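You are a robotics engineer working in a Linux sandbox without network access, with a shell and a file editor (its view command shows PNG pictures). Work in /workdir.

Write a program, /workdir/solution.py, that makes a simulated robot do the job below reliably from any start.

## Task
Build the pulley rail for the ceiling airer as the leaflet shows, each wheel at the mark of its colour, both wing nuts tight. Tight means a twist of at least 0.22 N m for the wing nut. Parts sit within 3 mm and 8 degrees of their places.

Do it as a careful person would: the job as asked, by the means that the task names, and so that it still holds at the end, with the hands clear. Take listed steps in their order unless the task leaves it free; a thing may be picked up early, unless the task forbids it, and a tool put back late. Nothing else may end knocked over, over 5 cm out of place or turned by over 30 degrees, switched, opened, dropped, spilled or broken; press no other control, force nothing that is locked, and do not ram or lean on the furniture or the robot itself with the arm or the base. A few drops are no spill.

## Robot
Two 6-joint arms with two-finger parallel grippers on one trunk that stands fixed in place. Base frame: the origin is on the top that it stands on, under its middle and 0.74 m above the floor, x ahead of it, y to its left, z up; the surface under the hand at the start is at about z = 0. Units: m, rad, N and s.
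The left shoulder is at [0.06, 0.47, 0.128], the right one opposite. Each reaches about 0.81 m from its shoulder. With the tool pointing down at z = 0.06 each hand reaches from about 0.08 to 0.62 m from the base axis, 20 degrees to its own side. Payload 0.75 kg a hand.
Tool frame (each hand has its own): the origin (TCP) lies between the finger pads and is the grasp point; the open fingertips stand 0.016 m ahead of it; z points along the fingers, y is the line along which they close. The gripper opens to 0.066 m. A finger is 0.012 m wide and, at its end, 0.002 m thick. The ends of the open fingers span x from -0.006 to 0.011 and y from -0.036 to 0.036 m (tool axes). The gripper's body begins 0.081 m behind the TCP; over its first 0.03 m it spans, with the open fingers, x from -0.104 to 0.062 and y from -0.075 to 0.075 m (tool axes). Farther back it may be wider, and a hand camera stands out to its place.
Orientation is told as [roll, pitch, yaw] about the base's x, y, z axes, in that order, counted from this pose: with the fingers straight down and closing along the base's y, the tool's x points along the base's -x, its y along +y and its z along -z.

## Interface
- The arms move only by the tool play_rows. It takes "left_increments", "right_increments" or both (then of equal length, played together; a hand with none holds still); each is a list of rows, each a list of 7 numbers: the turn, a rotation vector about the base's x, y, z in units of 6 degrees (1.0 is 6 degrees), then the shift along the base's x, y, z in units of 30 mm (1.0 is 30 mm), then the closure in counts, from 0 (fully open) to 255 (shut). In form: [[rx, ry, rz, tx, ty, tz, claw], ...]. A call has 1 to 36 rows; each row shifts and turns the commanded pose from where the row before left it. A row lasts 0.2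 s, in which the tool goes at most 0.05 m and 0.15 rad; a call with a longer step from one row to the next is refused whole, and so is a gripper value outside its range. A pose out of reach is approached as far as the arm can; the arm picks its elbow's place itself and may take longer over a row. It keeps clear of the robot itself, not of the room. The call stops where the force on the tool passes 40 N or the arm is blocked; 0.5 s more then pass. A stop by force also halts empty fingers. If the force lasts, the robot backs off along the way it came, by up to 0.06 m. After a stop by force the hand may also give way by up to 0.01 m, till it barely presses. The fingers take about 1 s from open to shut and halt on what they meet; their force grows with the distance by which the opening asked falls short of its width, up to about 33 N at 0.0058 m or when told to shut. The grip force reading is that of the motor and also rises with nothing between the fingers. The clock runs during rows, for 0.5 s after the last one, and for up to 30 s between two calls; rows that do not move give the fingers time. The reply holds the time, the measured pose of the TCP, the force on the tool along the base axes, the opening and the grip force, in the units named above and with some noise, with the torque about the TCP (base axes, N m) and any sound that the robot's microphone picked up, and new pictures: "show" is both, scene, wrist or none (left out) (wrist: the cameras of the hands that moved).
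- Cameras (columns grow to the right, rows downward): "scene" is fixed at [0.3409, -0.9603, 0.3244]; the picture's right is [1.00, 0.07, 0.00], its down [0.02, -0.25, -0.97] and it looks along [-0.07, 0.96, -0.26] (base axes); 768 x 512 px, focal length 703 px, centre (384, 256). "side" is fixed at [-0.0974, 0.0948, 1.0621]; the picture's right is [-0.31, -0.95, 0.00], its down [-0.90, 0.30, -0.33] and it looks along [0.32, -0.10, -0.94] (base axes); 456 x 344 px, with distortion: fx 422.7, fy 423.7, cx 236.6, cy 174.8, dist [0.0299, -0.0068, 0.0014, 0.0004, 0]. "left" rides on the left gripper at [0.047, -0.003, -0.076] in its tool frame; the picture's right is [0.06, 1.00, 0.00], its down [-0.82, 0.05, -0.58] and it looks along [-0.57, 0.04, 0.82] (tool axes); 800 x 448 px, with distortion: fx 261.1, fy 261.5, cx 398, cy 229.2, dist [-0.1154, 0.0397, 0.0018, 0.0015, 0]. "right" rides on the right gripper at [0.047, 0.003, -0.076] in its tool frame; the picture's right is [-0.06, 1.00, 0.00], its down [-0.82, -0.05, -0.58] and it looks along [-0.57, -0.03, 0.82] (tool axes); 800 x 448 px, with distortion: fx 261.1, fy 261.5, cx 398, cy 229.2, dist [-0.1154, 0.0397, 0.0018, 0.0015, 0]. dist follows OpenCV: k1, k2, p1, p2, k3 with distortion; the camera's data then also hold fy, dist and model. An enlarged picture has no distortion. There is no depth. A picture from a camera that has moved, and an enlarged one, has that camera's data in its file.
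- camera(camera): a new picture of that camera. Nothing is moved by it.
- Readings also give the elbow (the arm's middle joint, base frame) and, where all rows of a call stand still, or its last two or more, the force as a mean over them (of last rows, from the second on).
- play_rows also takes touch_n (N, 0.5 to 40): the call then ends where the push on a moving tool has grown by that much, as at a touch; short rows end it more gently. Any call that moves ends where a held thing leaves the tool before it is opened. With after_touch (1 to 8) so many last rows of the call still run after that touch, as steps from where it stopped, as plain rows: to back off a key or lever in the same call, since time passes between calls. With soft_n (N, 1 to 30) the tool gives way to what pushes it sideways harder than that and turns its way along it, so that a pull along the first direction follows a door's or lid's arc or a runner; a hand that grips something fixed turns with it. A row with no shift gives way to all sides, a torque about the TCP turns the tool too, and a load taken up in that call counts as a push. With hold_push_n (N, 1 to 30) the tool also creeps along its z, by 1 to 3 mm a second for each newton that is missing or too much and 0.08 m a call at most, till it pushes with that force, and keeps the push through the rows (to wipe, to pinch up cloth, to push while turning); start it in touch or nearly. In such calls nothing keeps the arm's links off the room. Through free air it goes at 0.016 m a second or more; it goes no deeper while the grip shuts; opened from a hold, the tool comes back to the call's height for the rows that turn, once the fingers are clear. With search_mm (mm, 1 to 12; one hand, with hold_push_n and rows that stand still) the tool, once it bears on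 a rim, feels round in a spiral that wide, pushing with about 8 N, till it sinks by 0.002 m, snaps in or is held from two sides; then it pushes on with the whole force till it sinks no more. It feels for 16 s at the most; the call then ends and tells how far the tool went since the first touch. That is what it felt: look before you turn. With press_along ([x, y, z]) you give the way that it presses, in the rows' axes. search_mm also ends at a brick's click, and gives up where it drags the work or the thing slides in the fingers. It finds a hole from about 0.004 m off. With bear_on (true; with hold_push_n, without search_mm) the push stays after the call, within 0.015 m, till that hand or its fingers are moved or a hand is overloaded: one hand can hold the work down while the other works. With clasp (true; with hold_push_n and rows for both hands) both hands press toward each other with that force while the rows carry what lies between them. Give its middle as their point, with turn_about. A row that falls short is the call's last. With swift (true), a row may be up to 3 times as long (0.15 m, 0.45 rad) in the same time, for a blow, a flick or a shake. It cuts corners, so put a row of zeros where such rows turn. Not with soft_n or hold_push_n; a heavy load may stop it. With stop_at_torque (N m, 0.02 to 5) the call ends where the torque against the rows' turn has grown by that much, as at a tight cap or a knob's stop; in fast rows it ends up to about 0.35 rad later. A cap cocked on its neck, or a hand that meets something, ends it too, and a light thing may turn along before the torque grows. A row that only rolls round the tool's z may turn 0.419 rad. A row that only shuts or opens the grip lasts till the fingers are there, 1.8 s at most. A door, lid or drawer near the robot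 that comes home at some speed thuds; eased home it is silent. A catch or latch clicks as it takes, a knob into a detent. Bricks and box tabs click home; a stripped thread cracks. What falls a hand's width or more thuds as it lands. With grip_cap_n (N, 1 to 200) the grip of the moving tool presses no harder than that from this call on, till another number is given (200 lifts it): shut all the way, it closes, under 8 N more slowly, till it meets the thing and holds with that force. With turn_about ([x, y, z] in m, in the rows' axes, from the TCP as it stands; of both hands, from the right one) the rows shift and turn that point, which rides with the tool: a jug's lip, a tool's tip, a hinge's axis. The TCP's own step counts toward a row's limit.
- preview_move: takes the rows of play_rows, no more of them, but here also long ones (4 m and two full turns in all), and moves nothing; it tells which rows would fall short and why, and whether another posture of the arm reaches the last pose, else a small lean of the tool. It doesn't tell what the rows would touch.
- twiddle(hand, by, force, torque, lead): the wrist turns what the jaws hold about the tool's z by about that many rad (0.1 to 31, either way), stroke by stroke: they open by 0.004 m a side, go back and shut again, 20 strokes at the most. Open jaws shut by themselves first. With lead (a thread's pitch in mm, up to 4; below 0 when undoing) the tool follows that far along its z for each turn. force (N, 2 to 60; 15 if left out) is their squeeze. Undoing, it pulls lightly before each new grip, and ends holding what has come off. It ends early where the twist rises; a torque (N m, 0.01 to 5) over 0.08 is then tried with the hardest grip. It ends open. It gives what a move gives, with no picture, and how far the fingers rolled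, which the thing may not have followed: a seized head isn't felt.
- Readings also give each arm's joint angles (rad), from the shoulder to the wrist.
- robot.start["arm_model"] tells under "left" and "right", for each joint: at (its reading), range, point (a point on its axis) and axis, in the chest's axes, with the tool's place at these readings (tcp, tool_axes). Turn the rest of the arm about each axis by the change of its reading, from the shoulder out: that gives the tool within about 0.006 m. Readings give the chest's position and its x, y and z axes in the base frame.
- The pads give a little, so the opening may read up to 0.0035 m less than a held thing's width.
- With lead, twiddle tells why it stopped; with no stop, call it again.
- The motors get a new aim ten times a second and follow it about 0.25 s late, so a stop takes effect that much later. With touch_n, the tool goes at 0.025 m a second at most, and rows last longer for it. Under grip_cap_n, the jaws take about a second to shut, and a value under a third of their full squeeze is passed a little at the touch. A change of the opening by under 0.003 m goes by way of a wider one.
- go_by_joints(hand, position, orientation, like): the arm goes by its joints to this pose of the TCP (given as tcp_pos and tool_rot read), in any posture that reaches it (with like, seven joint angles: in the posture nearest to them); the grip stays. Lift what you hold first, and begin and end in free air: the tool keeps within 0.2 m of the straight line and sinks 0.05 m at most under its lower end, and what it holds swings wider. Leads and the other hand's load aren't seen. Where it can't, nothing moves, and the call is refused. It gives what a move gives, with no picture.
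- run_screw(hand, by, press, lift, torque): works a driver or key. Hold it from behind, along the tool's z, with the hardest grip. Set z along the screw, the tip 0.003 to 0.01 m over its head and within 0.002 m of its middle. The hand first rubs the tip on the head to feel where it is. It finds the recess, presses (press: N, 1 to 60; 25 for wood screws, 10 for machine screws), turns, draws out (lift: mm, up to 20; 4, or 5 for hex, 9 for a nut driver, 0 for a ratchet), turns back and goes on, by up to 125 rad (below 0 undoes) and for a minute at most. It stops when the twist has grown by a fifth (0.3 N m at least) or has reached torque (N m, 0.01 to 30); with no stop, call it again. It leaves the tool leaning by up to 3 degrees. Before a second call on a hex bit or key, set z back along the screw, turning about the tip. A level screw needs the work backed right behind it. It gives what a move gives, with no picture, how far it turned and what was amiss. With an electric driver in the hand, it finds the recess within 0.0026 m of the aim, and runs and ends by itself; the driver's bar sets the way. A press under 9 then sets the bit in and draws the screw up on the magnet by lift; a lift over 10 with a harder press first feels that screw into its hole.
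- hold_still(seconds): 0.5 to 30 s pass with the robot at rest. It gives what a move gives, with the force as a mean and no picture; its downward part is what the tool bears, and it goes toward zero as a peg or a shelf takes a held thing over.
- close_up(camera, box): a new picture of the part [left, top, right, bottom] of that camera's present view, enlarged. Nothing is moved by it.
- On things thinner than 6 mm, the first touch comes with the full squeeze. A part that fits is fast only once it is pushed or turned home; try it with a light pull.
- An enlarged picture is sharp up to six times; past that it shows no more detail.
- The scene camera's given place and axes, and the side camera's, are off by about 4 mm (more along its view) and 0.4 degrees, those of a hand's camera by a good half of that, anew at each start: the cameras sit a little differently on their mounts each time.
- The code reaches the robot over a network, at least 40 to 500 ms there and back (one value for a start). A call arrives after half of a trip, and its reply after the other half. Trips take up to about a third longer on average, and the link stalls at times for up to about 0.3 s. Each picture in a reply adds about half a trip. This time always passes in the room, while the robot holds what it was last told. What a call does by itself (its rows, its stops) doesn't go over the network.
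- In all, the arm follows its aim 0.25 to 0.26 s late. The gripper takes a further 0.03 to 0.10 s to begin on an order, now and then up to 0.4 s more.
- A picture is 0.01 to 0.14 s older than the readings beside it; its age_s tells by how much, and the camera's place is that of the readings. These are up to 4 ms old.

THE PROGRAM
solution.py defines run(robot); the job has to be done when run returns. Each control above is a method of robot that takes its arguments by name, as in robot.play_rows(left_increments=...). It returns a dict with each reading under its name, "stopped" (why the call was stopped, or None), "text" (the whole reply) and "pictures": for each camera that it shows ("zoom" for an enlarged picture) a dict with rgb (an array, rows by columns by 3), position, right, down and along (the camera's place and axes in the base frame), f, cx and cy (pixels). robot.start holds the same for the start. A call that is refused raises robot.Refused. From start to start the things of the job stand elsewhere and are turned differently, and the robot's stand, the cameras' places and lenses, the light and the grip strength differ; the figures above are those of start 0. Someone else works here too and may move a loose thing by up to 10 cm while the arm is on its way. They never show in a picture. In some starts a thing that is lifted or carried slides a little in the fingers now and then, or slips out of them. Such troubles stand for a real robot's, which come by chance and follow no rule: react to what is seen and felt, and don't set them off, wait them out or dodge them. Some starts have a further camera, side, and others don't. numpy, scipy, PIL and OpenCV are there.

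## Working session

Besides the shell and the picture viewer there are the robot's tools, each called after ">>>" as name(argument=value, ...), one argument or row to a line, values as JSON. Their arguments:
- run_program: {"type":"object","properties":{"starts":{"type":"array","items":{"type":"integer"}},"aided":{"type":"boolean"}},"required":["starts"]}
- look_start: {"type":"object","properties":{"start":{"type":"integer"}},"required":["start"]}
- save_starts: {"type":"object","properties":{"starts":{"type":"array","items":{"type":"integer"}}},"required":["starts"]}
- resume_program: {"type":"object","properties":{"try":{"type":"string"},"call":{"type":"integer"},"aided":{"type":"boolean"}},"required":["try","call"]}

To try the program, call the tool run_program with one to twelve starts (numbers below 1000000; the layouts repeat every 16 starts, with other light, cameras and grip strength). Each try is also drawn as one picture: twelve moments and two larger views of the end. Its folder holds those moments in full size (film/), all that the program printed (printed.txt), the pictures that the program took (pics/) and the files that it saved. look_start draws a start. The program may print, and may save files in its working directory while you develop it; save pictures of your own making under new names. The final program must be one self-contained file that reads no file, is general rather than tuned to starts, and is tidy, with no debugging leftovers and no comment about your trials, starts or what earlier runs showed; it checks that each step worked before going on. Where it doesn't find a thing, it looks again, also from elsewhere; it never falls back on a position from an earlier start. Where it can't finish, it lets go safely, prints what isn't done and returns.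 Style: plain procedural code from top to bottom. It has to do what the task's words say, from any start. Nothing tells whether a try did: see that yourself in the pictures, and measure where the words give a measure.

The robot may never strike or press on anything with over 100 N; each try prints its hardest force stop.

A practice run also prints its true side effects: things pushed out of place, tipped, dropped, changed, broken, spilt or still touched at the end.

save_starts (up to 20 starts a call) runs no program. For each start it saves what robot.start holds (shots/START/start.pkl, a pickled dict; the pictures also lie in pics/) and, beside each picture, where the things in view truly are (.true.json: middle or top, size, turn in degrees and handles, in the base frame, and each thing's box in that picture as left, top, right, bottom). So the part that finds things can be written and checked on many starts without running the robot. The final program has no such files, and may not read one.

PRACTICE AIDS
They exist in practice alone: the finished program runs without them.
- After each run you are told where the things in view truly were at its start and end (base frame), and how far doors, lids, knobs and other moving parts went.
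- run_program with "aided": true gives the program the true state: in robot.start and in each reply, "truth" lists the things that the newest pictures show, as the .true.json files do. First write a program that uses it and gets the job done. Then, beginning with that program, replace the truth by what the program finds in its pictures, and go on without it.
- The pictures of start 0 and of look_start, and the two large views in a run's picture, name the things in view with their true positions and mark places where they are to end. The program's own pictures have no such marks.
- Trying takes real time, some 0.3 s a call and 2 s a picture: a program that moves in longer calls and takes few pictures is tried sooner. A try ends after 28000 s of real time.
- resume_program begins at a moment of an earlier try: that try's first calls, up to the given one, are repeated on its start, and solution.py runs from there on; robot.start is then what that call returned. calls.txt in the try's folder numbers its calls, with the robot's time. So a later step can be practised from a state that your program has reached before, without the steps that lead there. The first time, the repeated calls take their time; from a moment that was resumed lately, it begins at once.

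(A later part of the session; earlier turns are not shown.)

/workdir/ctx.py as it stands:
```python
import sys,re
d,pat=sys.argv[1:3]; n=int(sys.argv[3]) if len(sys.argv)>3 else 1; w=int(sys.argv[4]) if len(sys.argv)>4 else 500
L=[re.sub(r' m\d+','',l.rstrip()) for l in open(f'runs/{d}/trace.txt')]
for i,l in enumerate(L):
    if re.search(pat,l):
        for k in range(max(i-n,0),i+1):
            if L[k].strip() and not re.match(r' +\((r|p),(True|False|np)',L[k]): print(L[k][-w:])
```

>>> run_program(
  starts=[32,38,40,41,42,43,44,45,46,47,48,49],
)

```text
start 32: the program ran to its end; ended at 1493 s after 708 calls; force stops 0; side effects: none; picture: runs/034_start32/film.png
truly, at the start (base frame, m): steel pulley rail middle [0.308, -0.046, 0.02], turned -92.0 degrees; white guide roller middle [0.205, -0.164, 0.009], turned 131.0 degrees; white guide roller middle [0.385, -0.408, 0.009], turned -20.0 degrees; white guide roller middle [0.476, -0.407, 0.009], turned 46.0 degrees; brass bush middle [0.179, 0.128, 0.009], turned -45.0 degrees; red pulley wheel middle [0.308, 0.182, 0.007], turned -115.0 degrees; brass bush middle [0.325, 0.286, 0.009], turned 27.0 degrees; yellow pulley wheel middle [0.069, 0.096, 0.007], turned -121.0 degrees; brass bush middle [0.237, 0.001, 0.009], turned 139.0 degrees; green pulley wheel middle [0.386, 0.319, 0.007], turned 168.0 degrees; brass bush middle [0.426, 0.15, 0.009], turned 123.0 degrees; blue pulley wheel middle [0.112, 0.234, 0.007], turned 12.0 degrees; teal cover plate middle [0.431, -0.078, 0.014], turned -90.0 degrees; black spacer middle [0.19, -0.252, 0.009], turned 164.0 degrees; orange fibre washer middle [0.432, -0.296, 0.016], turned -90.0 degrees; black spacer middle [0.215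, -0.074, 0.009], turned -156.0 degrees
truly, at the end (base frame, m): steel pulley rail middle [0.306, -0.045, 0.02], turned -92.0 degrees; white guide roller middle [0.329, 0.018, 0.014], turned 130.0 degrees; white guide roller middle [0.326, -0.046, 0.014], turned 39.0 degrees; white guide roller middle [0.323, -0.11, 0.014], turned 106.0 degrees; brass bush middle [0.303, -0.077, 0.014], turned -30.0 degrees; red pulley wheel middle [0.308, 0.051, 0.014], turned -130.0 degrees; brass bush middle [0.308, 0.051, 0.014], turned -6.0 degrees; yellow pulley wheel middle [0.306, -0.013, 0.014], turned 103.0 degrees; brass bush middle [0.3, -0.141, 0.014], turned 128.0 degrees; green pulley wheel middle [0.303, -0.077, 0.014], turned 30.0 degrees; brass bush middle [0.305, -0.013, 0.014], turned 106.0 degrees; blue pulley wheel middle [0.3, -0.141, 0.014], turned -2.0 degrees; teal cover plate middle [0.303, -0.045, 0.025], turned -92.0 degrees; black spacer middle [0.298, -0.189, 0.014], turned 129.0 degrees; orange fibre washer middle [0.31, 0.1, 0.029], turned -2.0 degrees; black spacer middle [0.31, 0.099, 0.014], turned -141.0 degrees
Setback: the spacer is not where it was
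The rail is built and both wing nuts are tight.

start 38: the program ran to its end; ended at 1615 s after 697 calls; force stops 0; side effects: none; picture: runs/034_start38/film.png
truly, at the start (base frame, m): steel pulley rail middle [0.311, -0.006, 0.02], turned -89.0 degrees; white guide roller middle [0.173, -0.014, 0.009], turned 145.0 degrees; white guide roller middle [0.417, -0.347, 0.009], turned -169.0 degrees; white guide roller middle [0.246, -0.006, 0.009], turned 143.0 degrees; brass bush middle [0.152, -0.064, 0.009], turned -12.0 degrees; red pulley wheel middle [0.341, 0.219, 0.007], turned -99.0 degrees; brass bush middle [0.404, 0.241, 0.009], turned -72.0 degrees; yellow pulley wheel middle [0.188, 0.171, 0.007], turned 121.0 degrees; brass bush middle [0.4, 0.378, 0.009], turned 130.0 degrees; green pulley wheel middle [0.348, 0.301, 0.007], turned -112.0 degrees; brass bush middle [0.067, 0.21, 0.009], turned 74.0 degrees; blue pulley wheel middle [0.229, 0.324, 0.007], turned 32.0 degrees; teal cover plate middle [0.451, -0.004, 0.014], turned -85.0 degrees; black spacer middle [0.161, -0.115, 0.009], turned 6.0 degrees; orange fibre washer middle [0.471, -0.221, 0.016], turned -85.0 degrees; black spacer middle [0.09, -0.159, 0.009], turned 63.0 degrees
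truly, at the end (base frame, m): steel pulley rail middle [0.308, 0.003, 0.02], turned -89.0 degrees; white guide roller middle [0.328, 0.003, 0.014], turned 140.0 degrees; white guide roller middle [0.329, -0.061, 0.014], turned -96.0 degrees; white guide roller middle [0.327, 0.067, 0.014], turned 143.0 degrees; brass bush middle [0.308, -0.093, 0.014], turned -26.0 degrees; red pulley wheel middle [0.305, 0.098, 0.014], turned -114.0 degrees; brass bush middle [0.305, 0.034, 0.014], turned -117.0 degrees; yellow pulley wheel middle [0.305, 0.034, 0.014], turned 123.0 degrees; brass bush middle [0.304, 0.098, 0.014], turned 72.0 degrees; green pulley wheel middle [0.306, -0.029, 0.014], turned -157.0 degrees; brass bush middle [0.306, -0.029, 0.014], turned 88.0 degrees; blue pulley wheel middle [0.308, -0.093, 0.014], turned 2.0 degrees; teal cover plate middle [0.306, 0.002, 0.025], turned -89.0 degrees; black spacer middle [0.304, 0.147, 0.014], turned 21.0 degrees; orange fibre washer middle [0.303, 0.148, 0.029], turned -21.0 degrees; black spacer middle [0.309, -0.143, 0.014], turned 40.0 degrees
Setback: the spacer is not where it was
The rail is built and both wing nuts are tight.

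start 40: the program ran to its end; ended at 1760 s after 704 calls; force stops 0; side effects: none; picture: runs/034_start40/film.png
truly, at the start (base frame, m): steel pulley rail middle [0.289, -0.131, 0.02], turned -94.0 degrees; white guide roller middle [0.339, -0.528, 0.009], turned -104.0 degrees; white guide roller middle [0.128, -0.342, 0.009], turned -84.0 degrees; white guide roller middle [0.301, -0.516, 0.009], turned -46.0 degrees; brass bush middle [0.192, -0.145, 0.009], turned -26.0 degrees; red pulley wheel middle [0.244, 0.124, 0.007], turned 93.0 degrees; brass bush middle [0.51, 0.136, 0.009], turned -7.0 degrees; yellow pulley wheel middle [0.116, -0.087, 0.007], turned 171.0 degrees; brass bush middle [0.372, 0.038, 0.009], turned 78.0 degrees; green pulley wheel middle [0.326, 0.231, 0.007], turned -176.0 degrees; brass bush middle [0.236, 0.204, 0.009], turned 150.0 degrees; blue pulley wheel middle [0.17, 0.178, 0.007], turned -165.0 degrees; teal cover plate middle [0.43, -0.15, 0.014], turned -90.0 degrees; black spacer middle [0.339, -0.388, 0.009], turned -49.0 degrees; orange fibre washer middle [0.43, -0.368, 0.016], turned -90.0 degrees; black spacer middle [0.421, -0.574, 0.009], turned -150.0 degrees
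truly, at the end (base frame, m): steel pulley rail middle [0.283, -0.133, 0.02], turned -94.0 degrees; white guide roller middle [0.298, -0.198, 0.014], turned -13.0 degrees; white guide roller middle [0.308, -0.071, 0.014], turned -68.0 degrees; white guide roller middle [0.303, -0.134, 0.014], turned 44.0 degrees; brass bush middle [0.274, -0.228, 0.014], turned -58.0 degrees; red pulley wheel middle [0.288, -0.037, 0.014], turned 93.0 degrees; brass bush middle [0.283, -0.101, 0.014], turned -69.0 degrees; yellow pulley wheel middle [0.284, -0.101, 0.014], turned -174.0 degrees; brass bush middle [0.279, -0.165, 0.014], turned 92.0 degrees; green pulley wheel middle [0.279, -0.165, 0.014], turned -176.0 degrees; brass bush middle [0.288, -0.037, 0.014], turned 150.0 degrees; blue pulley wheel middle [0.274, -0.228, 0.014], turned 163.0 degrees; teal cover plate middle [0.281, -0.132, 0.025], turned -94.0 degrees; black spacer middle [0.292, 0.012, 0.014], turned 11.0 degrees; orange fibre washer middle [0.291, 0.012, 0.029], turned -80.0 degrees; black spacer middle [0.27, -0.278, 0.014], turned -93.0 degrees
Setback: the blue is not where it was
The rail is built and both wing nuts are tight.

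start 41: the program ran to its end; ended at 1677 s after 751 calls; force stops 0; side effects: none; picture: runs/034_start41/film.png
truly, at the start (base frame, m): steel pulley rail middle [0.318, -0.065, 0.02], turned -97.0 degrees; white guide roller middle [0.274, -0.334, 0.009], turned 138.0 degrees; white guide roller middle [0.22, -0.305, 0.009], turned -141.0 degrees; white guide roller middle [0.186, -0.332, 0.009], turned -31.0 degrees; brass bush middle [0.43, 0.176, 0.009], turned -81.0 degrees; red pulley wheel middle [0.335, 0.26, 0.007], turned 146.0 degrees; brass bush middle [0.519, 0.272, 0.009], turned 12.0 degrees; yellow pulley wheel middle [0.179, 0.204, 0.007], turned 139.0 degrees; brass bush middle [0.431, 0.22, 0.009], turned 2.0 degrees; green pulley wheel middle [0.428, 0.295, 0.007], turned -100.0 degrees; brass bush middle [0.3, 0.151, 0.009], turned -100.0 degrees; blue pulley wheel middle [0.203, 0.281, 0.007], turned 73.0 degrees; teal cover plate middle [0.43, -0.05, 0.014], turned -90.0 degrees; black spacer middle [0.362, -0.336, 0.009], turned -36.0 degrees; orange fibre washer middle [0.43, -0.268, 0.016], turned -90.0 degrees; black spacer middle [0.593, -0.35, 0.009], turned 100.0 degrees
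truly, at the end (base frame, m): steel pulley rail middle [0.308, -0.058, 0.02], turned -97.0 degrees; white guide roller middle [0.328, -0.06, 0.014], turned -177.0 degrees; white guide roller middle [0.32, -0.123, 0.014], turned -95.0 degrees; white guide roller middle [0.335, 0.004, 0.014], turned 29.0 degrees; brass bush middle [0.302, -0.089, 0.014], turned -115.0 degrees; red pulley wheel middle [0.318, 0.038, 0.014], turned 116.0 degrees; brass bush middle [0.317, 0.038, 0.014], turned -15.0 degrees; yellow pulley wheel middle [0.31, -0.026, 0.014], turned 94.0 degrees; brass bush middle [0.31, -0.026, 0.014], turned -45.0 degrees; green pulley wheel middle [0.302, -0.089, 0.014], turned 169.0 degrees; brass bush middle [0.295, -0.153, 0.014], turned -131.0 degrees; blue pulley wheel middle [0.295, -0.152, 0.014], turned 44.0 degrees; teal cover plate middle [0.306, -0.057, 0.025], turned -97.0 degrees; black spacer middle [0.324, 0.087, 0.014], turned -15.0 degrees; orange fibre washer middle [0.324, 0.087, 0.029], turned -36.0 degrees; black spacer middle [0.289, -0.202, 0.014], turned -126.0 degrees
Setback: the roller is not where it was
The rail is built and both wing nuts are tight.

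start 42: the program ran to its end; ended at 1491 s after 752 calls; force stops 0; side effects: none; picture: runs/034_start42/film.png
truly, at the start (base frame, m): steel pulley rail middle [0.297, -0.031, 0.02], turned -95.0 degrees; white guide roller middle [0.187, -0.28, 0.009], turned 165.0 degrees; white guide roller middle [0.285, -0.371, 0.009], turned 144.0 degrees; white guide roller middle [0.223, -0.092, 0.009], turned 88.0 degrees; brass bush middle [0.088, 0.104, 0.009], turned -92.0 degrees; red pulley wheel middle [0.361, 0.232, 0.007], turned -100.0 degrees; brass bush middle [0.153, 0.098, 0.009], turned -10.0 degrees; yellow pulley wheel middle [0.28, 0.201, 0.007], turned -69.0 degrees; brass bush middle [0.279, 0.287, 0.009], turned 94.0 degrees; green pulley wheel middle [0.431, 0.278, 0.007], turned -84.0 degrees; brass bush middle [0.573, 0.23, 0.009], turned 52.0 degrees; blue pulley wheel middle [0.177, 0.294, 0.007], turned -21.0 degrees; teal cover plate middle [0.421, -0.021, 0.014], turned -91.0 degrees; black spacer middle [0.206, -0.435, 0.009], turned 25.0 degrees; orange fibre washer middle [0.419, -0.239, 0.016], turned -91.0 degrees; black spacer middle [0.546, -0.392, 0.009], turned -96.0 degrees
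truly, at the end (base frame, m): steel pulley rail middle [0.293, -0.038, 0.02], turned -95.0 degrees; white guide roller middle [0.313, -0.04, 0.014], turned 179.0 degrees; white guide roller middle [0.307, -0.103, 0.014], turned 174.0 degrees; white guide roller middle [0.319, 0.024, 0.014], turned 75.0 degrees; brass bush middle [0.288, -0.069, 0.014], turned -99.0 degrees; red pulley wheel middle [0.3, 0.058, 0.014], turned -117.0 degrees; brass bush middle [0.282, -0.133, 0.014], turned -25.0 degrees; yellow pulley wheel middle [0.294, -0.006, 0.014], turned -99.0 degrees; brass bush middle [0.3, 0.058, 0.014], turned 78.0 degrees; green pulley wheel middle [0.288, -0.069, 0.014], turned -144.0 degrees; blue pulley wheel middle [0.282, -0.133, 0.014], turned -51.0 degrees; teal cover plate middle [0.291, -0.037, 0.025], turned -95.0 degrees; black spacer middle [0.277, -0.182, 0.014], turned 70.0 degrees; orange fibre washer middle [0.305, 0.106, 0.029], turned -8.0 degrees; black spacer middle [0.304, 0.107, 0.014], turned -22.0 degrees; orange fibre washer middle [0.278, -0.182, 0.029], turned -97.0 degrees
Setback: the roller is not where it was
The rail is built and both wing nuts are tight.

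start 43: the program ran to its end; ended at 1486 s after 658 calls; force stops 0; side effects: none; picture: runs/034_start43/film.png
truly, at the start (base frame, m): steel pulley rail middle [0.31, -0.067, 0.02], turned -82.0 degrees; white guide roller middle [0.23, -0.144, 0.009], turned 147.0 degrees; white guide roller middle [0.223, -0.412, 0.009], turned 180.0 degrees; white guide roller middle [0.156, -0.155, 0.009], turned 61.0 degrees; brass bush middle [0.325, 0.345, 0.009], turned 131.0 degrees; red pulley wheel middle [0.338, 0.206, 0.007], turned -129.0 degrees; brass bush middle [0.039, 0.256, 0.009], turned 141.0 degrees; yellow pulley wheel middle [0.115, -0.027, 0.007], turned 13.0 degrees; brass bush middle [0.515, 0.239, 0.009], turned -94.0 degrees; green pulley wheel middle [0.255, 0.166, 0.007], turned 84.0 degrees; brass bush middle [0.44, 0.147, 0.009], turned 100.0 degrees; blue pulley wheel middle [0.203, 0.085, 0.007], turned 64.0 degrees; teal cover plate middle [0.438, -0.074, 0.014], turned -86.0 degrees; black spacer middle [0.138, -0.09, 0.009], turned -79.0 degrees; orange fibre washer middle [0.453, -0.291, 0.016], turned -86.0 degrees; black spacer middle [0.114, -0.182, 0.009], turned 134.0 degrees
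truly, at the end (base frame, m): steel pulley rail middle [0.308, -0.06, 0.02], turned -82.0 degrees; white guide roller middle [0.319, 0.005, 0.014], turned 177.0 degrees; white guide roller middle [0.337, -0.121, 0.014], turned -105.0 degrees; white guide roller middle [0.328, -0.058, 0.014], turned 46.0 degrees; brass bush middle [0.292, 0.034, 0.014], turned 144.0 degrees; red pulley wheel middle [0.293, 0.034, 0.014], turned -145.0 degrees; brass bush middle [0.301, -0.029, 0.014], turned 154.0 degrees; yellow pulley wheel middle [0.302, -0.029, 0.014], turned 119.0 degrees; brass bush middle [0.31, -0.092, 0.014], turned -139.0 degrees; green pulley wheel middle [0.31, -0.093, 0.014], turned 68.0 degrees; brass bush middle [0.32, -0.156, 0.014], turned 39.0 degrees; blue pulley wheel middle [0.319, -0.156, 0.014], turned 33.0 degrees; teal cover plate middle [0.306, -0.061, 0.025], turned -82.0 degrees; black spacer middle [0.286, 0.082, 0.014], turned -65.0 degrees; orange fibre washer middle [0.285, 0.082, 0.029], turned -77.0 degrees; black spacer middle [0.326, -0.205, 0.014], turned 104.0 degrees
The rail is built and both wing nuts are tight.

start 44: the program ran to its end; ended at 1512 s after 700 calls; force stops 0; side effects: none; picture: runs/034_start44/film.png
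truly, at the start (base frame, m): steel pulley rail middle [0.296, -0.057, 0.02], turned -91.0 degrees; white guide roller middle [0.216, -0.282, 0.009], turned 171.0 degrees; white guide roller middle [0.237, 0.034, 0.009], turned 107.0 degrees; white guide roller middle [0.353, -0.141, 0.009], turned -173.0 degrees; brass bush middle [0.655, 0.143, 0.009], turned 107.0 degrees; red pulley wheel middle [0.338, 0.169, 0.007], turned 161.0 degrees; brass bush middle [0.434, 0.311, 0.009], turned 27.0 degrees; yellow pulley wheel middle [0.171, 0.146, 0.007], turned -120.0 degrees; brass bush middle [0.18, 0.225, 0.009], turned -71.0 degrees; green pulley wheel middle [0.433, 0.193, 0.007], turned 166.0 degrees; brass bush middle [0.469, 0.263, 0.009], turned 68.0 degrees; blue pulley wheel middle [0.277, 0.27, 0.007], turned 94.0 degrees; teal cover plate middle [0.449, -0.044, 0.014], turned -93.0 degrees; black spacer middle [0.119, -0.271, 0.009], turned -58.0 degrees; orange fibre washer middle [0.436, -0.262, 0.016], turned -93.0 degrees; black spacer middle [0.305, -0.373, 0.009], turned 80.0 degrees
truly, at the end (base frame, m): steel pulley rail middle [0.295, -0.053, 0.02], turned -91.0 degrees; white guide roller middle [0.314, -0.117, 0.014], turned -173.0 degrees; white guide roller middle [0.316, 0.011, 0.014], turned 108.0 degrees; white guide roller middle [0.315, -0.054, 0.014], turned -161.0 degrees; brass bush middle [0.291, -0.149, 0.014], turned 16.0 degrees; red pulley wheel middle [0.294, 0.043, 0.014], turned 146.0 degrees; brass bush middle [0.294, 0.043, 0.014], turned 42.0 degrees; yellow pulley wheel middle [0.293, -0.02, 0.014], turned -119.0 degrees; brass bush middle [0.292, -0.085, 0.014], turned -91.0 degrees; green pulley wheel middle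 [0.292, -0.085, 0.014], turned 105.0 degrees; brass bush middle [0.293, -0.021, 0.014], turned 24.0 degrees; blue pulley wheel middle [0.291, -0.149, 0.014], turned 49.0 degrees; teal cover plate middle [0.293, -0.054, 0.025], turned -91.0 degrees; black spacer middle [0.296, 0.092, 0.014], turned -11.0 degrees; orange fibre washer middle [0.295, 0.092, 0.029], turned -17.0 degrees; black spacer middle [0.29, -0.198, 0.014], turned 111.0 degrees
The rail is built and both wing nuts are tight.

start 45: the program ran to its end; ended at 1538 s after 781 calls; force stops 0; side effects: none; picture: runs/034_start45/film.png
truly, at the start (base frame, m): steel pulley rail middle [0.312, -0.095, 0.02], turned -89.0 degrees; white guide roller middle [0.361, -0.421, 0.009], turned -43.0 degrees; white guide roller middle [0.208, -0.127, 0.009], turned 72.0 degrees; white guide roller middle [0.25, -0.386, 0.009], turned 35.0 degrees; brass bush middle [0.116, -0.127, 0.009], turned 137.0 degrees; red pulley wheel middle [0.346, 0.158, 0.007], turned -155.0 degrees; brass bush middle [0.239, -0.057, 0.009], turned 28.0 degrees; yellow pulley wheel middle [0.154, 0.121, 0.007], turned 34.0 degrees; brass bush middle [0.425, 0.166, 0.009], turned 26.0 degrees; green pulley wheel middle [0.432, 0.25, 0.007], turned 94.0 degrees; brass bush middle [0.47, 0.115, 0.009], turned 134.0 degrees; blue pulley wheel middle [0.144, 0.227, 0.007], turned -69.0 degrees; teal cover plate middle [0.416, -0.09, 0.014], turned -90.0 degrees; black spacer middle [0.4, -0.449, 0.009], turned -20.0 degrees; orange fibre washer middle [0.417, -0.308, 0.016], turned -90.0 degrees; black spacer middle [0.189, -0.174, 0.009], turned -39.0 degrees
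truly, at the end (base frame, m): steel pulley rail middle [0.307, -0.1, 0.02], turned -88.0 degrees; white guide roller middle [0.329, -0.163, 0.014], turned -11.0 degrees; white guide roller middle [0.324, -0.035, 0.014], turned 105.0 degrees; white guide roller middle [0.327, -0.1, 0.014], turned 64.0 degrees; brass bush middle [0.308, -0.196, 0.014], turned 108.0 degrees; red pulley wheel middle [0.301, -0.004, 0.014], turned -168.0 degrees; brass bush middle [0.306, -0.132, 0.014], turned 42.0 degrees; yellow pulley wheel middle [0.304, -0.068, 0.014], turned 34.0 degrees; brass bush middle [0.301, -0.004, 0.014], turned 12.0 degrees; green pulley wheel middle [0.306, -0.132, 0.014], turned 95.0 degrees; brass bush middle [0.304, -0.068, 0.014], turned 105.0 degrees; blue pulley wheel middle [0.309, -0.196, 0.014], turned -98.0 degrees; teal cover plate middle [0.304, -0.1, 0.025], turned -88.0 degrees; black spacer middle [0.31, -0.245, 0.014], turned 27.0 degrees; orange fibre washer middle [0.299, 0.044, 0.029], turned -86.0 degrees; black spacer middle [0.299, 0.045, 0.014], turned -38.0 degrees
Setback: the bush is not where it was
The rail is built and both wing nuts are tight.

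start 46: the program ran to its end; ended at 1493 s after 695 calls; force stops 0; side effects: none; picture: runs/034_start46/film.png
truly, at the start (base frame, m): steel pulley rail middle [0.333, -0.064, 0.02], turned -86.0 degrees; white guide roller middle [0.482, -0.401, 0.009], turned 11.0 degrees; white guide roller middle [0.264, -0.181, 0.009], turned 36.0 degrees; white guide roller middle [0.287, -0.369, 0.009], turned 77.0 degrees; brass bush middle [0.273, 0.275, 0.009], turned 94.0 degrees; red pulley wheel middle [0.313, 0.196, 0.007], turned -98.0 degrees; brass bush middle [0.497, -0.024, 0.009], turned 35.0 degrees; yellow pulley wheel middle [0.081, 0.112, 0.007], turned 60.0 degrees; brass bush middle [0.18, 0.119, 0.009], turned 168.0 degrees; green pulley wheel middle [0.402, 0.275, 0.007], turned -114.0 degrees; brass bush middle [0.454, 0.159, 0.009], turned 176.0 degrees; blue pulley wheel middle [0.193, 0.306, 0.007], turned 97.0 degrees; teal cover plate middle [0.431, -0.07, 0.014], turned -90.0 degrees; black spacer middle [0.541, -0.309, 0.009], turned -66.0 degrees; orange fibre washer middle [0.431, -0.288, 0.016], turned -90.0 degrees; black spacer middle [0.263, -0.406, 0.009], turned 11.0 degrees
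truly, at the end (base frame, m): steel pulley rail middle [0.327, -0.078, 0.02], turned -87.0 degrees; white guide roller middle [0.351, -0.14, 0.014], turned 85.0 degrees; white guide roller middle [0.344, -0.013, 0.014], turned 23.0 degrees; white guide roller middle [0.347, -0.076, 0.014], turned 105.0 degrees; brass bush middle [0.32, 0.018, 0.014], turned 78.0 degrees; red pulley wheel middle [0.32, 0.018, 0.014], turned -116.0 degrees; brass bush middle [0.331, -0.174, 0.014], turned 67.0 degrees; yellow pulley wheel middle [0.323, -0.046, 0.014], turned 59.0 degrees; brass bush middle [0.327, -0.11, 0.014], turned 121.0 degrees; green pulley wheel middle [0.327, -0.109, 0.014], turned -160.0 degrees; brass bush middle [0.324, -0.046, 0.014], turned 146.0 degrees; blue pulley wheel middle [0.331, -0.173, 0.014], turned 36.0 degrees; teal cover plate middle [0.325, -0.078, 0.025], turned -87.0 degrees; black spacer middle [0.318, 0.067, 0.014], turned -99.0 degrees; orange fibre washer middle [0.318, 0.067, 0.029], turned -103.0 degrees; black spacer middle [0.334, -0.222, 0.014], turned 39.0 degrees
The rail is built and both wing nuts are tight.

start 47: the program ran to its end; ended at 1625 s after 695 calls; force stops 0; side effects: none; picture: runs/034_start47/film.png
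truly, at the start (base frame, m): steel pulley rail middle [0.257, -0.087, 0.02], turned 86.0 degrees; white guide roller middle [0.262, -0.408, 0.009], turned 74.0 degrees; white guide roller middle [0.346, -0.161, 0.009], turned -75.0 degrees; white guide roller middle [0.485, -0.34, 0.009], turned 119.0 degrees; brass bush middle [0.287, 0.161, 0.009], turned -82.0 degrees; red pulley wheel middle [0.327, 0.228, 0.007], turned -110.0 degrees; brass bush middle [0.41, 0.13, 0.009], turned -115.0 degrees; yellow pulley wheel middle [0.344, 0.155, 0.007], turned -76.0 degrees; brass bush middle [0.086, 0.015, 0.009], turned 105.0 degrees; green pulley wheel middle [0.307, 0.322, 0.007], turned 61.0 degrees; brass bush middle [0.269, 0.25, 0.009], turned 70.0 degrees; blue pulley wheel middle [0.099, 0.283, 0.007], turned -46.0 degrees; teal cover plate middle [0.405, -0.089, 0.014], turned -90.0 degrees; black spacer middle [0.329, -0.346, 0.009], turned 3.0 degrees; orange fibre washer middle [0.406, -0.307, 0.016], turned -90.0 degrees; black spacer middle [0.104, -0.141, 0.009], turned 31.0 degrees
truly, at the end (base frame, m): steel pulley rail middle [0.246, -0.103, 0.02], turned 86.0 degrees; white guide roller middle [0.222, -0.165, 0.014], turned 117.0 degrees; white guide roller middle [0.231, -0.038, 0.014], turned -1.0 degrees; white guide roller middle [0.227, -0.101, 0.014], turned 178.0 degrees; brass bush middle [0.251, -0.071, 0.014], turned -97.0 degrees; red pulley wheel middle [0.242, -0.199, 0.014], turned -141.0 degrees; brass bush middle [0.246, -0.135, 0.014], turned -148.0 degrees; yellow pulley wheel middle [0.246, -0.134, 0.014], turned -107.0 degrees; brass bush middle [0.241, -0.199, 0.014], turned 178.0 degrees; green pulley wheel middle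 [0.251, -0.071, 0.014], turned -60.0 degrees; brass bush middle [0.256, -0.007, 0.014], turned 22.0 degrees; blue pulley wheel middle [0.256, -0.007, 0.014], turned -46.0 degrees; teal cover plate middle [0.249, -0.104, 0.025], turned -94.0 degrees; black spacer middle [0.238, -0.247, 0.014], turned 17.0 degrees; orange fibre washer middle [0.259, 0.041, 0.029], turned -95.0 degrees; black spacer middle [0.259, 0.041, 0.014], turned 30.0 degrees
The rail is built and both wing nuts are tight.

start 48: the program ran to its end; ended at 1782 s after 746 calls; force stops 0; side effects: none; picture: runs/034_start48/film.png
truly, at the start (base frame, m): steel pulley rail middle [0.308, -0.046, 0.02], turned -92.0 degrees; white guide roller middle [0.205, -0.164, 0.009], turned 131.0 degrees; white guide roller middle [0.385, -0.408, 0.009], turned -20.0 degrees; white guide roller middle [0.476, -0.407, 0.009], turned 46.0 degrees; brass bush middle [0.179, 0.128, 0.009], turned -45.0 degrees; red pulley wheel middle [0.308, 0.182, 0.007], turned -115.0 degrees; brass bush middle [0.325, 0.286, 0.009], turned 27.0 degrees; yellow pulley wheel middle [0.069, 0.096, 0.007], turned -121.0 degrees; brass bush middle [0.237, 0.001, 0.009], turned 139.0 degrees; green pulley wheel middle [0.386, 0.319, 0.007], turned 168.0 degrees; brass bush middle [0.426, 0.15, 0.009], turned 123.0 degrees; blue pulley wheel middle [0.112, 0.234, 0.007], turned 12.0 degrees; teal cover plate middle [0.431, -0.078, 0.014], turned -90.0 degrees; black spacer middle [0.19, -0.252, 0.009], turned 164.0 degrees; orange fibre washer middle [0.432, -0.296, 0.016], turned -90.0 degrees; black spacer middle [0.215, -0.074, 0.009], turned -156.0 degrees
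truly, at the end (base frame, m): steel pulley rail middle [0.304, -0.045, 0.02], turned -91.0 degrees; white guide roller middle [0.326, 0.018, 0.014], turned 131.0 degrees; white guide roller middle [0.323, -0.109, 0.014], turned 26.0 degrees; white guide roller middle [0.324, -0.045, 0.014], turned 106.0 degrees; brass bush middle [0.301, -0.077, 0.014], turned -44.0 degrees; brass bush middle [0.304, 0.051, 0.014], turned -11.0 degrees; yellow pulley wheel middle [0.303, -0.013, 0.014], turned 104.0 degrees; brass bush middle [0.3, -0.141, 0.014], turned 125.0 degrees; green pulley wheel middle [0.301, -0.077, 0.014], turned 32.0 degrees; brass bush middle [0.303, -0.013, 0.014], turned 108.0 degrees; blue pulley wheel middle [0.301, -0.141, 0.014], turned -3.0 degrees; teal cover plate middle [0.302, -0.044, 0.025], turned -92.0 degrees; black spacer middle [0.299, -0.191, 0.014], turned 149.0 degrees; orange fibre washer middle [0.306, 0.1, 0.029], turned 17.0 degrees; black spacer middle [0.306, 0.1, 0.014], turned -141.0 degrees; orange fibre washer middle [0.299, -0.19, 0.029], turned -77.0 degrees
Setback: the nut slipped out of the fingers
The rail is built and both wing nuts are tight.

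start 49: the program ran to its end; ended at 1399 s after 709 calls; force stops 0; side effects: none; picture: runs/034_start49/film.png
truly, at the start (base frame, m): steel pulley rail middle [0.302, -0.05, 0.02], turned -90.0 degrees; white guide roller middle [0.363, -0.133, 0.009], turned 99.0 degrees; white guide roller middle [0.298, -0.393, 0.009], turned -27.0 degrees; white guide roller middle [0.182, -0.419, 0.009], turned 0.0 degrees; brass bush middle [0.41, 0.271, 0.009], turned 137.0 degrees; red pulley wheel middle [0.395, 0.188, 0.007], turned -135.0 degrees; brass bush middle [0.235, -0.004, 0.009], turned 63.0 degrees; yellow pulley wheel middle [0.211, 0.19, 0.007], turned 32.0 degrees; brass bush middle [0.21, 0.057, 0.009], turned 31.0 degrees; green pulley wheel middle [0.324, 0.276, 0.007], turned -74.0 degrees; brass bush middle [0.365, -0.063, 0.009], turned -137.0 degrees; blue pulley wheel middle [0.122, 0.17, 0.007], turned 13.0 degrees; teal cover plate middle [0.43, -0.05, 0.014], turned -90.0 degrees; black spacer middle [0.217, -0.082, 0.009], turned -87.0 degrees; orange fibre washer middle [0.43, -0.268, 0.016], turned -90.0 degrees; black spacer middle [0.238, -0.278, 0.009], turned 168.0 degrees
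truly, at the end (base frame, m): steel pulley rail middle [0.3, -0.051, 0.02], turned -90.0 degrees; white guide roller middle [0.32, 0.013, 0.014], turned 39.0 degrees; white guide roller middle [0.32, -0.051, 0.014], turned 33.0 degrees; white guide roller middle [0.32, -0.115, 0.014], turned 75.0 degrees; brass bush middle [0.298, 0.045, 0.014], turned 107.0 degrees; red pulley wheel middle [0.298, 0.046, 0.014], turned -149.0 degrees; brass bush middle [0.298, -0.083, 0.014], turned 62.0 degrees; yellow pulley wheel middle [0.298, -0.018, 0.014], turned 3.0 degrees; brass bush middle [0.298, -0.019, 0.014], turned 31.0 degrees; green pulley wheel middle [0.298, -0.083, 0.014], turned -134.0 degrees; brass bush middle [0.298, -0.147, 0.014], turned -135.0 degrees; blue pulley wheel middle [0.298, -0.147, 0.014], turned -1.0 degrees; teal cover plate middle [0.297, -0.051, 0.025], turned -90.0 degrees; black spacer middle [0.298, 0.095, 0.014], turned -73.0 degrees; orange fibre washer middle [0.298, 0.094, 0.029], turned -30.0 degrees; black spacer middle [0.297, -0.196, 0.014], turned 169.0 degrees
The rail is built and both wing nuts are tight.
```

```bash
cd /workdir; python3 ctx.py 034_start48 'Setback' 1 400; tail -6 runs/034_start48/trace.txt | cut -c1-700; for s in 32 38 40 41 42 43 44 45 46 47 48 49; do echo -n "$s: "; grep -o '(N,([0-9.]*),([0-9.-]*),[0-9.-]*,True) [0-9. -]*\|regrip' runs/034_start$s/trace.txt | awk '{print $1, NF-1, $NF}' | tr '\n' ';'; echo; done; ls runs/034_start48 runs/034_start48/film
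```

```text
    (see,(0.85),([-0.1,-0. , 0. ]),([0.4,0.1])) 0.4/7/0.1 1.0/3/0.3 0.3/2/0.1 (at,([0.7,0.6,0.9])) (gap,0.0158) (held,(0.77),([-0. ,-0.4,-0.3, 0.1,-0.1,-0.9]))
[469] Setback: the nut slipped out of the fingers
    
[623] nut [ 0.279 -0.378] right 0 70 0.04 
    (see,(0.83),([ 0.9,-0.9, 1.8]),([ 0.4,-0.1])) 
[626] nut [ 0.28  -0.379] right 0 48 0.02 
    (see,(0.77),([-0.1, 0.1, 0.2]),([ 0.3,-0.1])) 0.1/7/0.3 0.6/4/0.0 (at,([ 0. ,-0. , 0.3])) (gap,0.0159) (turn,120) m1 (rail,((0.96),)) (held,(0.76),([-0.4, 0.2,-0.3,-0.4,-0.1,-0.5])) (stud,(0.71),([ 1.1,-0.5])) 0.8/7/0.2 0.5/4/0.2 (tip,([-0.2,-0.5, 8.9]),[-1.9,-0.1,11.8]) (z,([-0.2,-0.5, 8.9])) (stroke,None,([0.9,1. ,8.1])) m0 (rail,((0.89),)) (see,(0.76),([1. ,0. ,0.5]),([-0.1,-0. ])) (see,(0.8),([ 0.7,-0.9, 2.6]),([ 0.6,-0.3])) (N,(39.6),(2.0),0.12,False) (see,(0.8),([-0.1,-0.3,-0.5]),([ 0.6,-0.4])) (N,(39.1),(2.1),0.11,False) (see,(0.78),([ 0.4, 0.2,-0.6]),([ 0.5,-0.4])) (N,(38.6),(2.0),0.11,False) (see,(0.79),([-0.2, 0.1,-0.2]),([ 0.6,-0.4])) (N,(38.4),(2.0),0.1,False) (see,(0.8),([-0
[745] step 18
32: (N,(32.6),(2.0),-0.17,True) 17 0.43;(N,(32.7),(2.3),-0.16,True) 18 0.48;
38: (N,(32.3),(2.2),-0.22,True) 7 0.5;(N,(32.7),(1.8),-0.21,True) 7 0.45;
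40: (N,(33.1),(2.8),-0.15,True) 15 0.45;(N,(33.0),(1.9),-0.14,True) 19 0.45;
41: (N,(32.5),(2.4),-0.13,True) 12 0.43;(N,(32.9),(1.8),-0.34,True) 7 0.46;
42: (N,(32.2),(2.1),-0.22,True) 14 0.53;(N,(32.1),(2.4),-0.22,True) 15 0.45;
43: (N,(32.7),(2.0),-0.14,True) 11 0.43;(N,(32.7),(2.1),-0.16,True) 15 0.47;
44: (N,(33.0),(2.4),-0.12,True) 8 0.49;(N,(32.7),(2.2),-0.16,True) 12 0.54;
45: (N,(32.4),(1.7),-0.16,True) 7 0.45;(N,(32.7),(2.1),-0.22,True) 9 0.5;
46: (N,(33.8),(1.6),-0.18,True) 20 0.44;(N,(32.9),(2.5),-0.1,True) 8 0.47;
47: (N,(33.0),(2.2),-0.32,True) 7 0.48;(N,(32.7),(2.4),-0.17,True) 15 0.46;
48: (N,(32.3),(1.6),-0.17,True) 17 0.42;(N,(32.8),(2.2),-0.19,True) 11 0.46;
49: (N,(32.5),(2.6),-0.24,True) 6 0.47;(N,(32.4),(2.2),-0.21,True) 16 0.47;
runs/034_start48:
calls.txt
ck00.pkl
ck01.pkl
ck02.pkl
ck03.pkl
ck04.pkl
ck05.pkl
ck06.pkl
ck07.pkl
ck08.pkl
ck09.pkl
ck10.pkl
ck11.pkl
ck12.pkl
ck13.pkl
ck14.pkl
ck15.pkl
ck16.pkl
ck17.pkl
ck18.pkl
film
film.png
log.pkl
pics
printed.txt
solution.py
trace.txt

runs/034_start48/film:
00_0s.png
01_56s.png
02_115s.png
03_163s.png
04_255s.png
05_393s.png
06_615s.png
07_802s.png
08_993s.png
09_1168s.png
10_1444s.png
11_1782s.png
```

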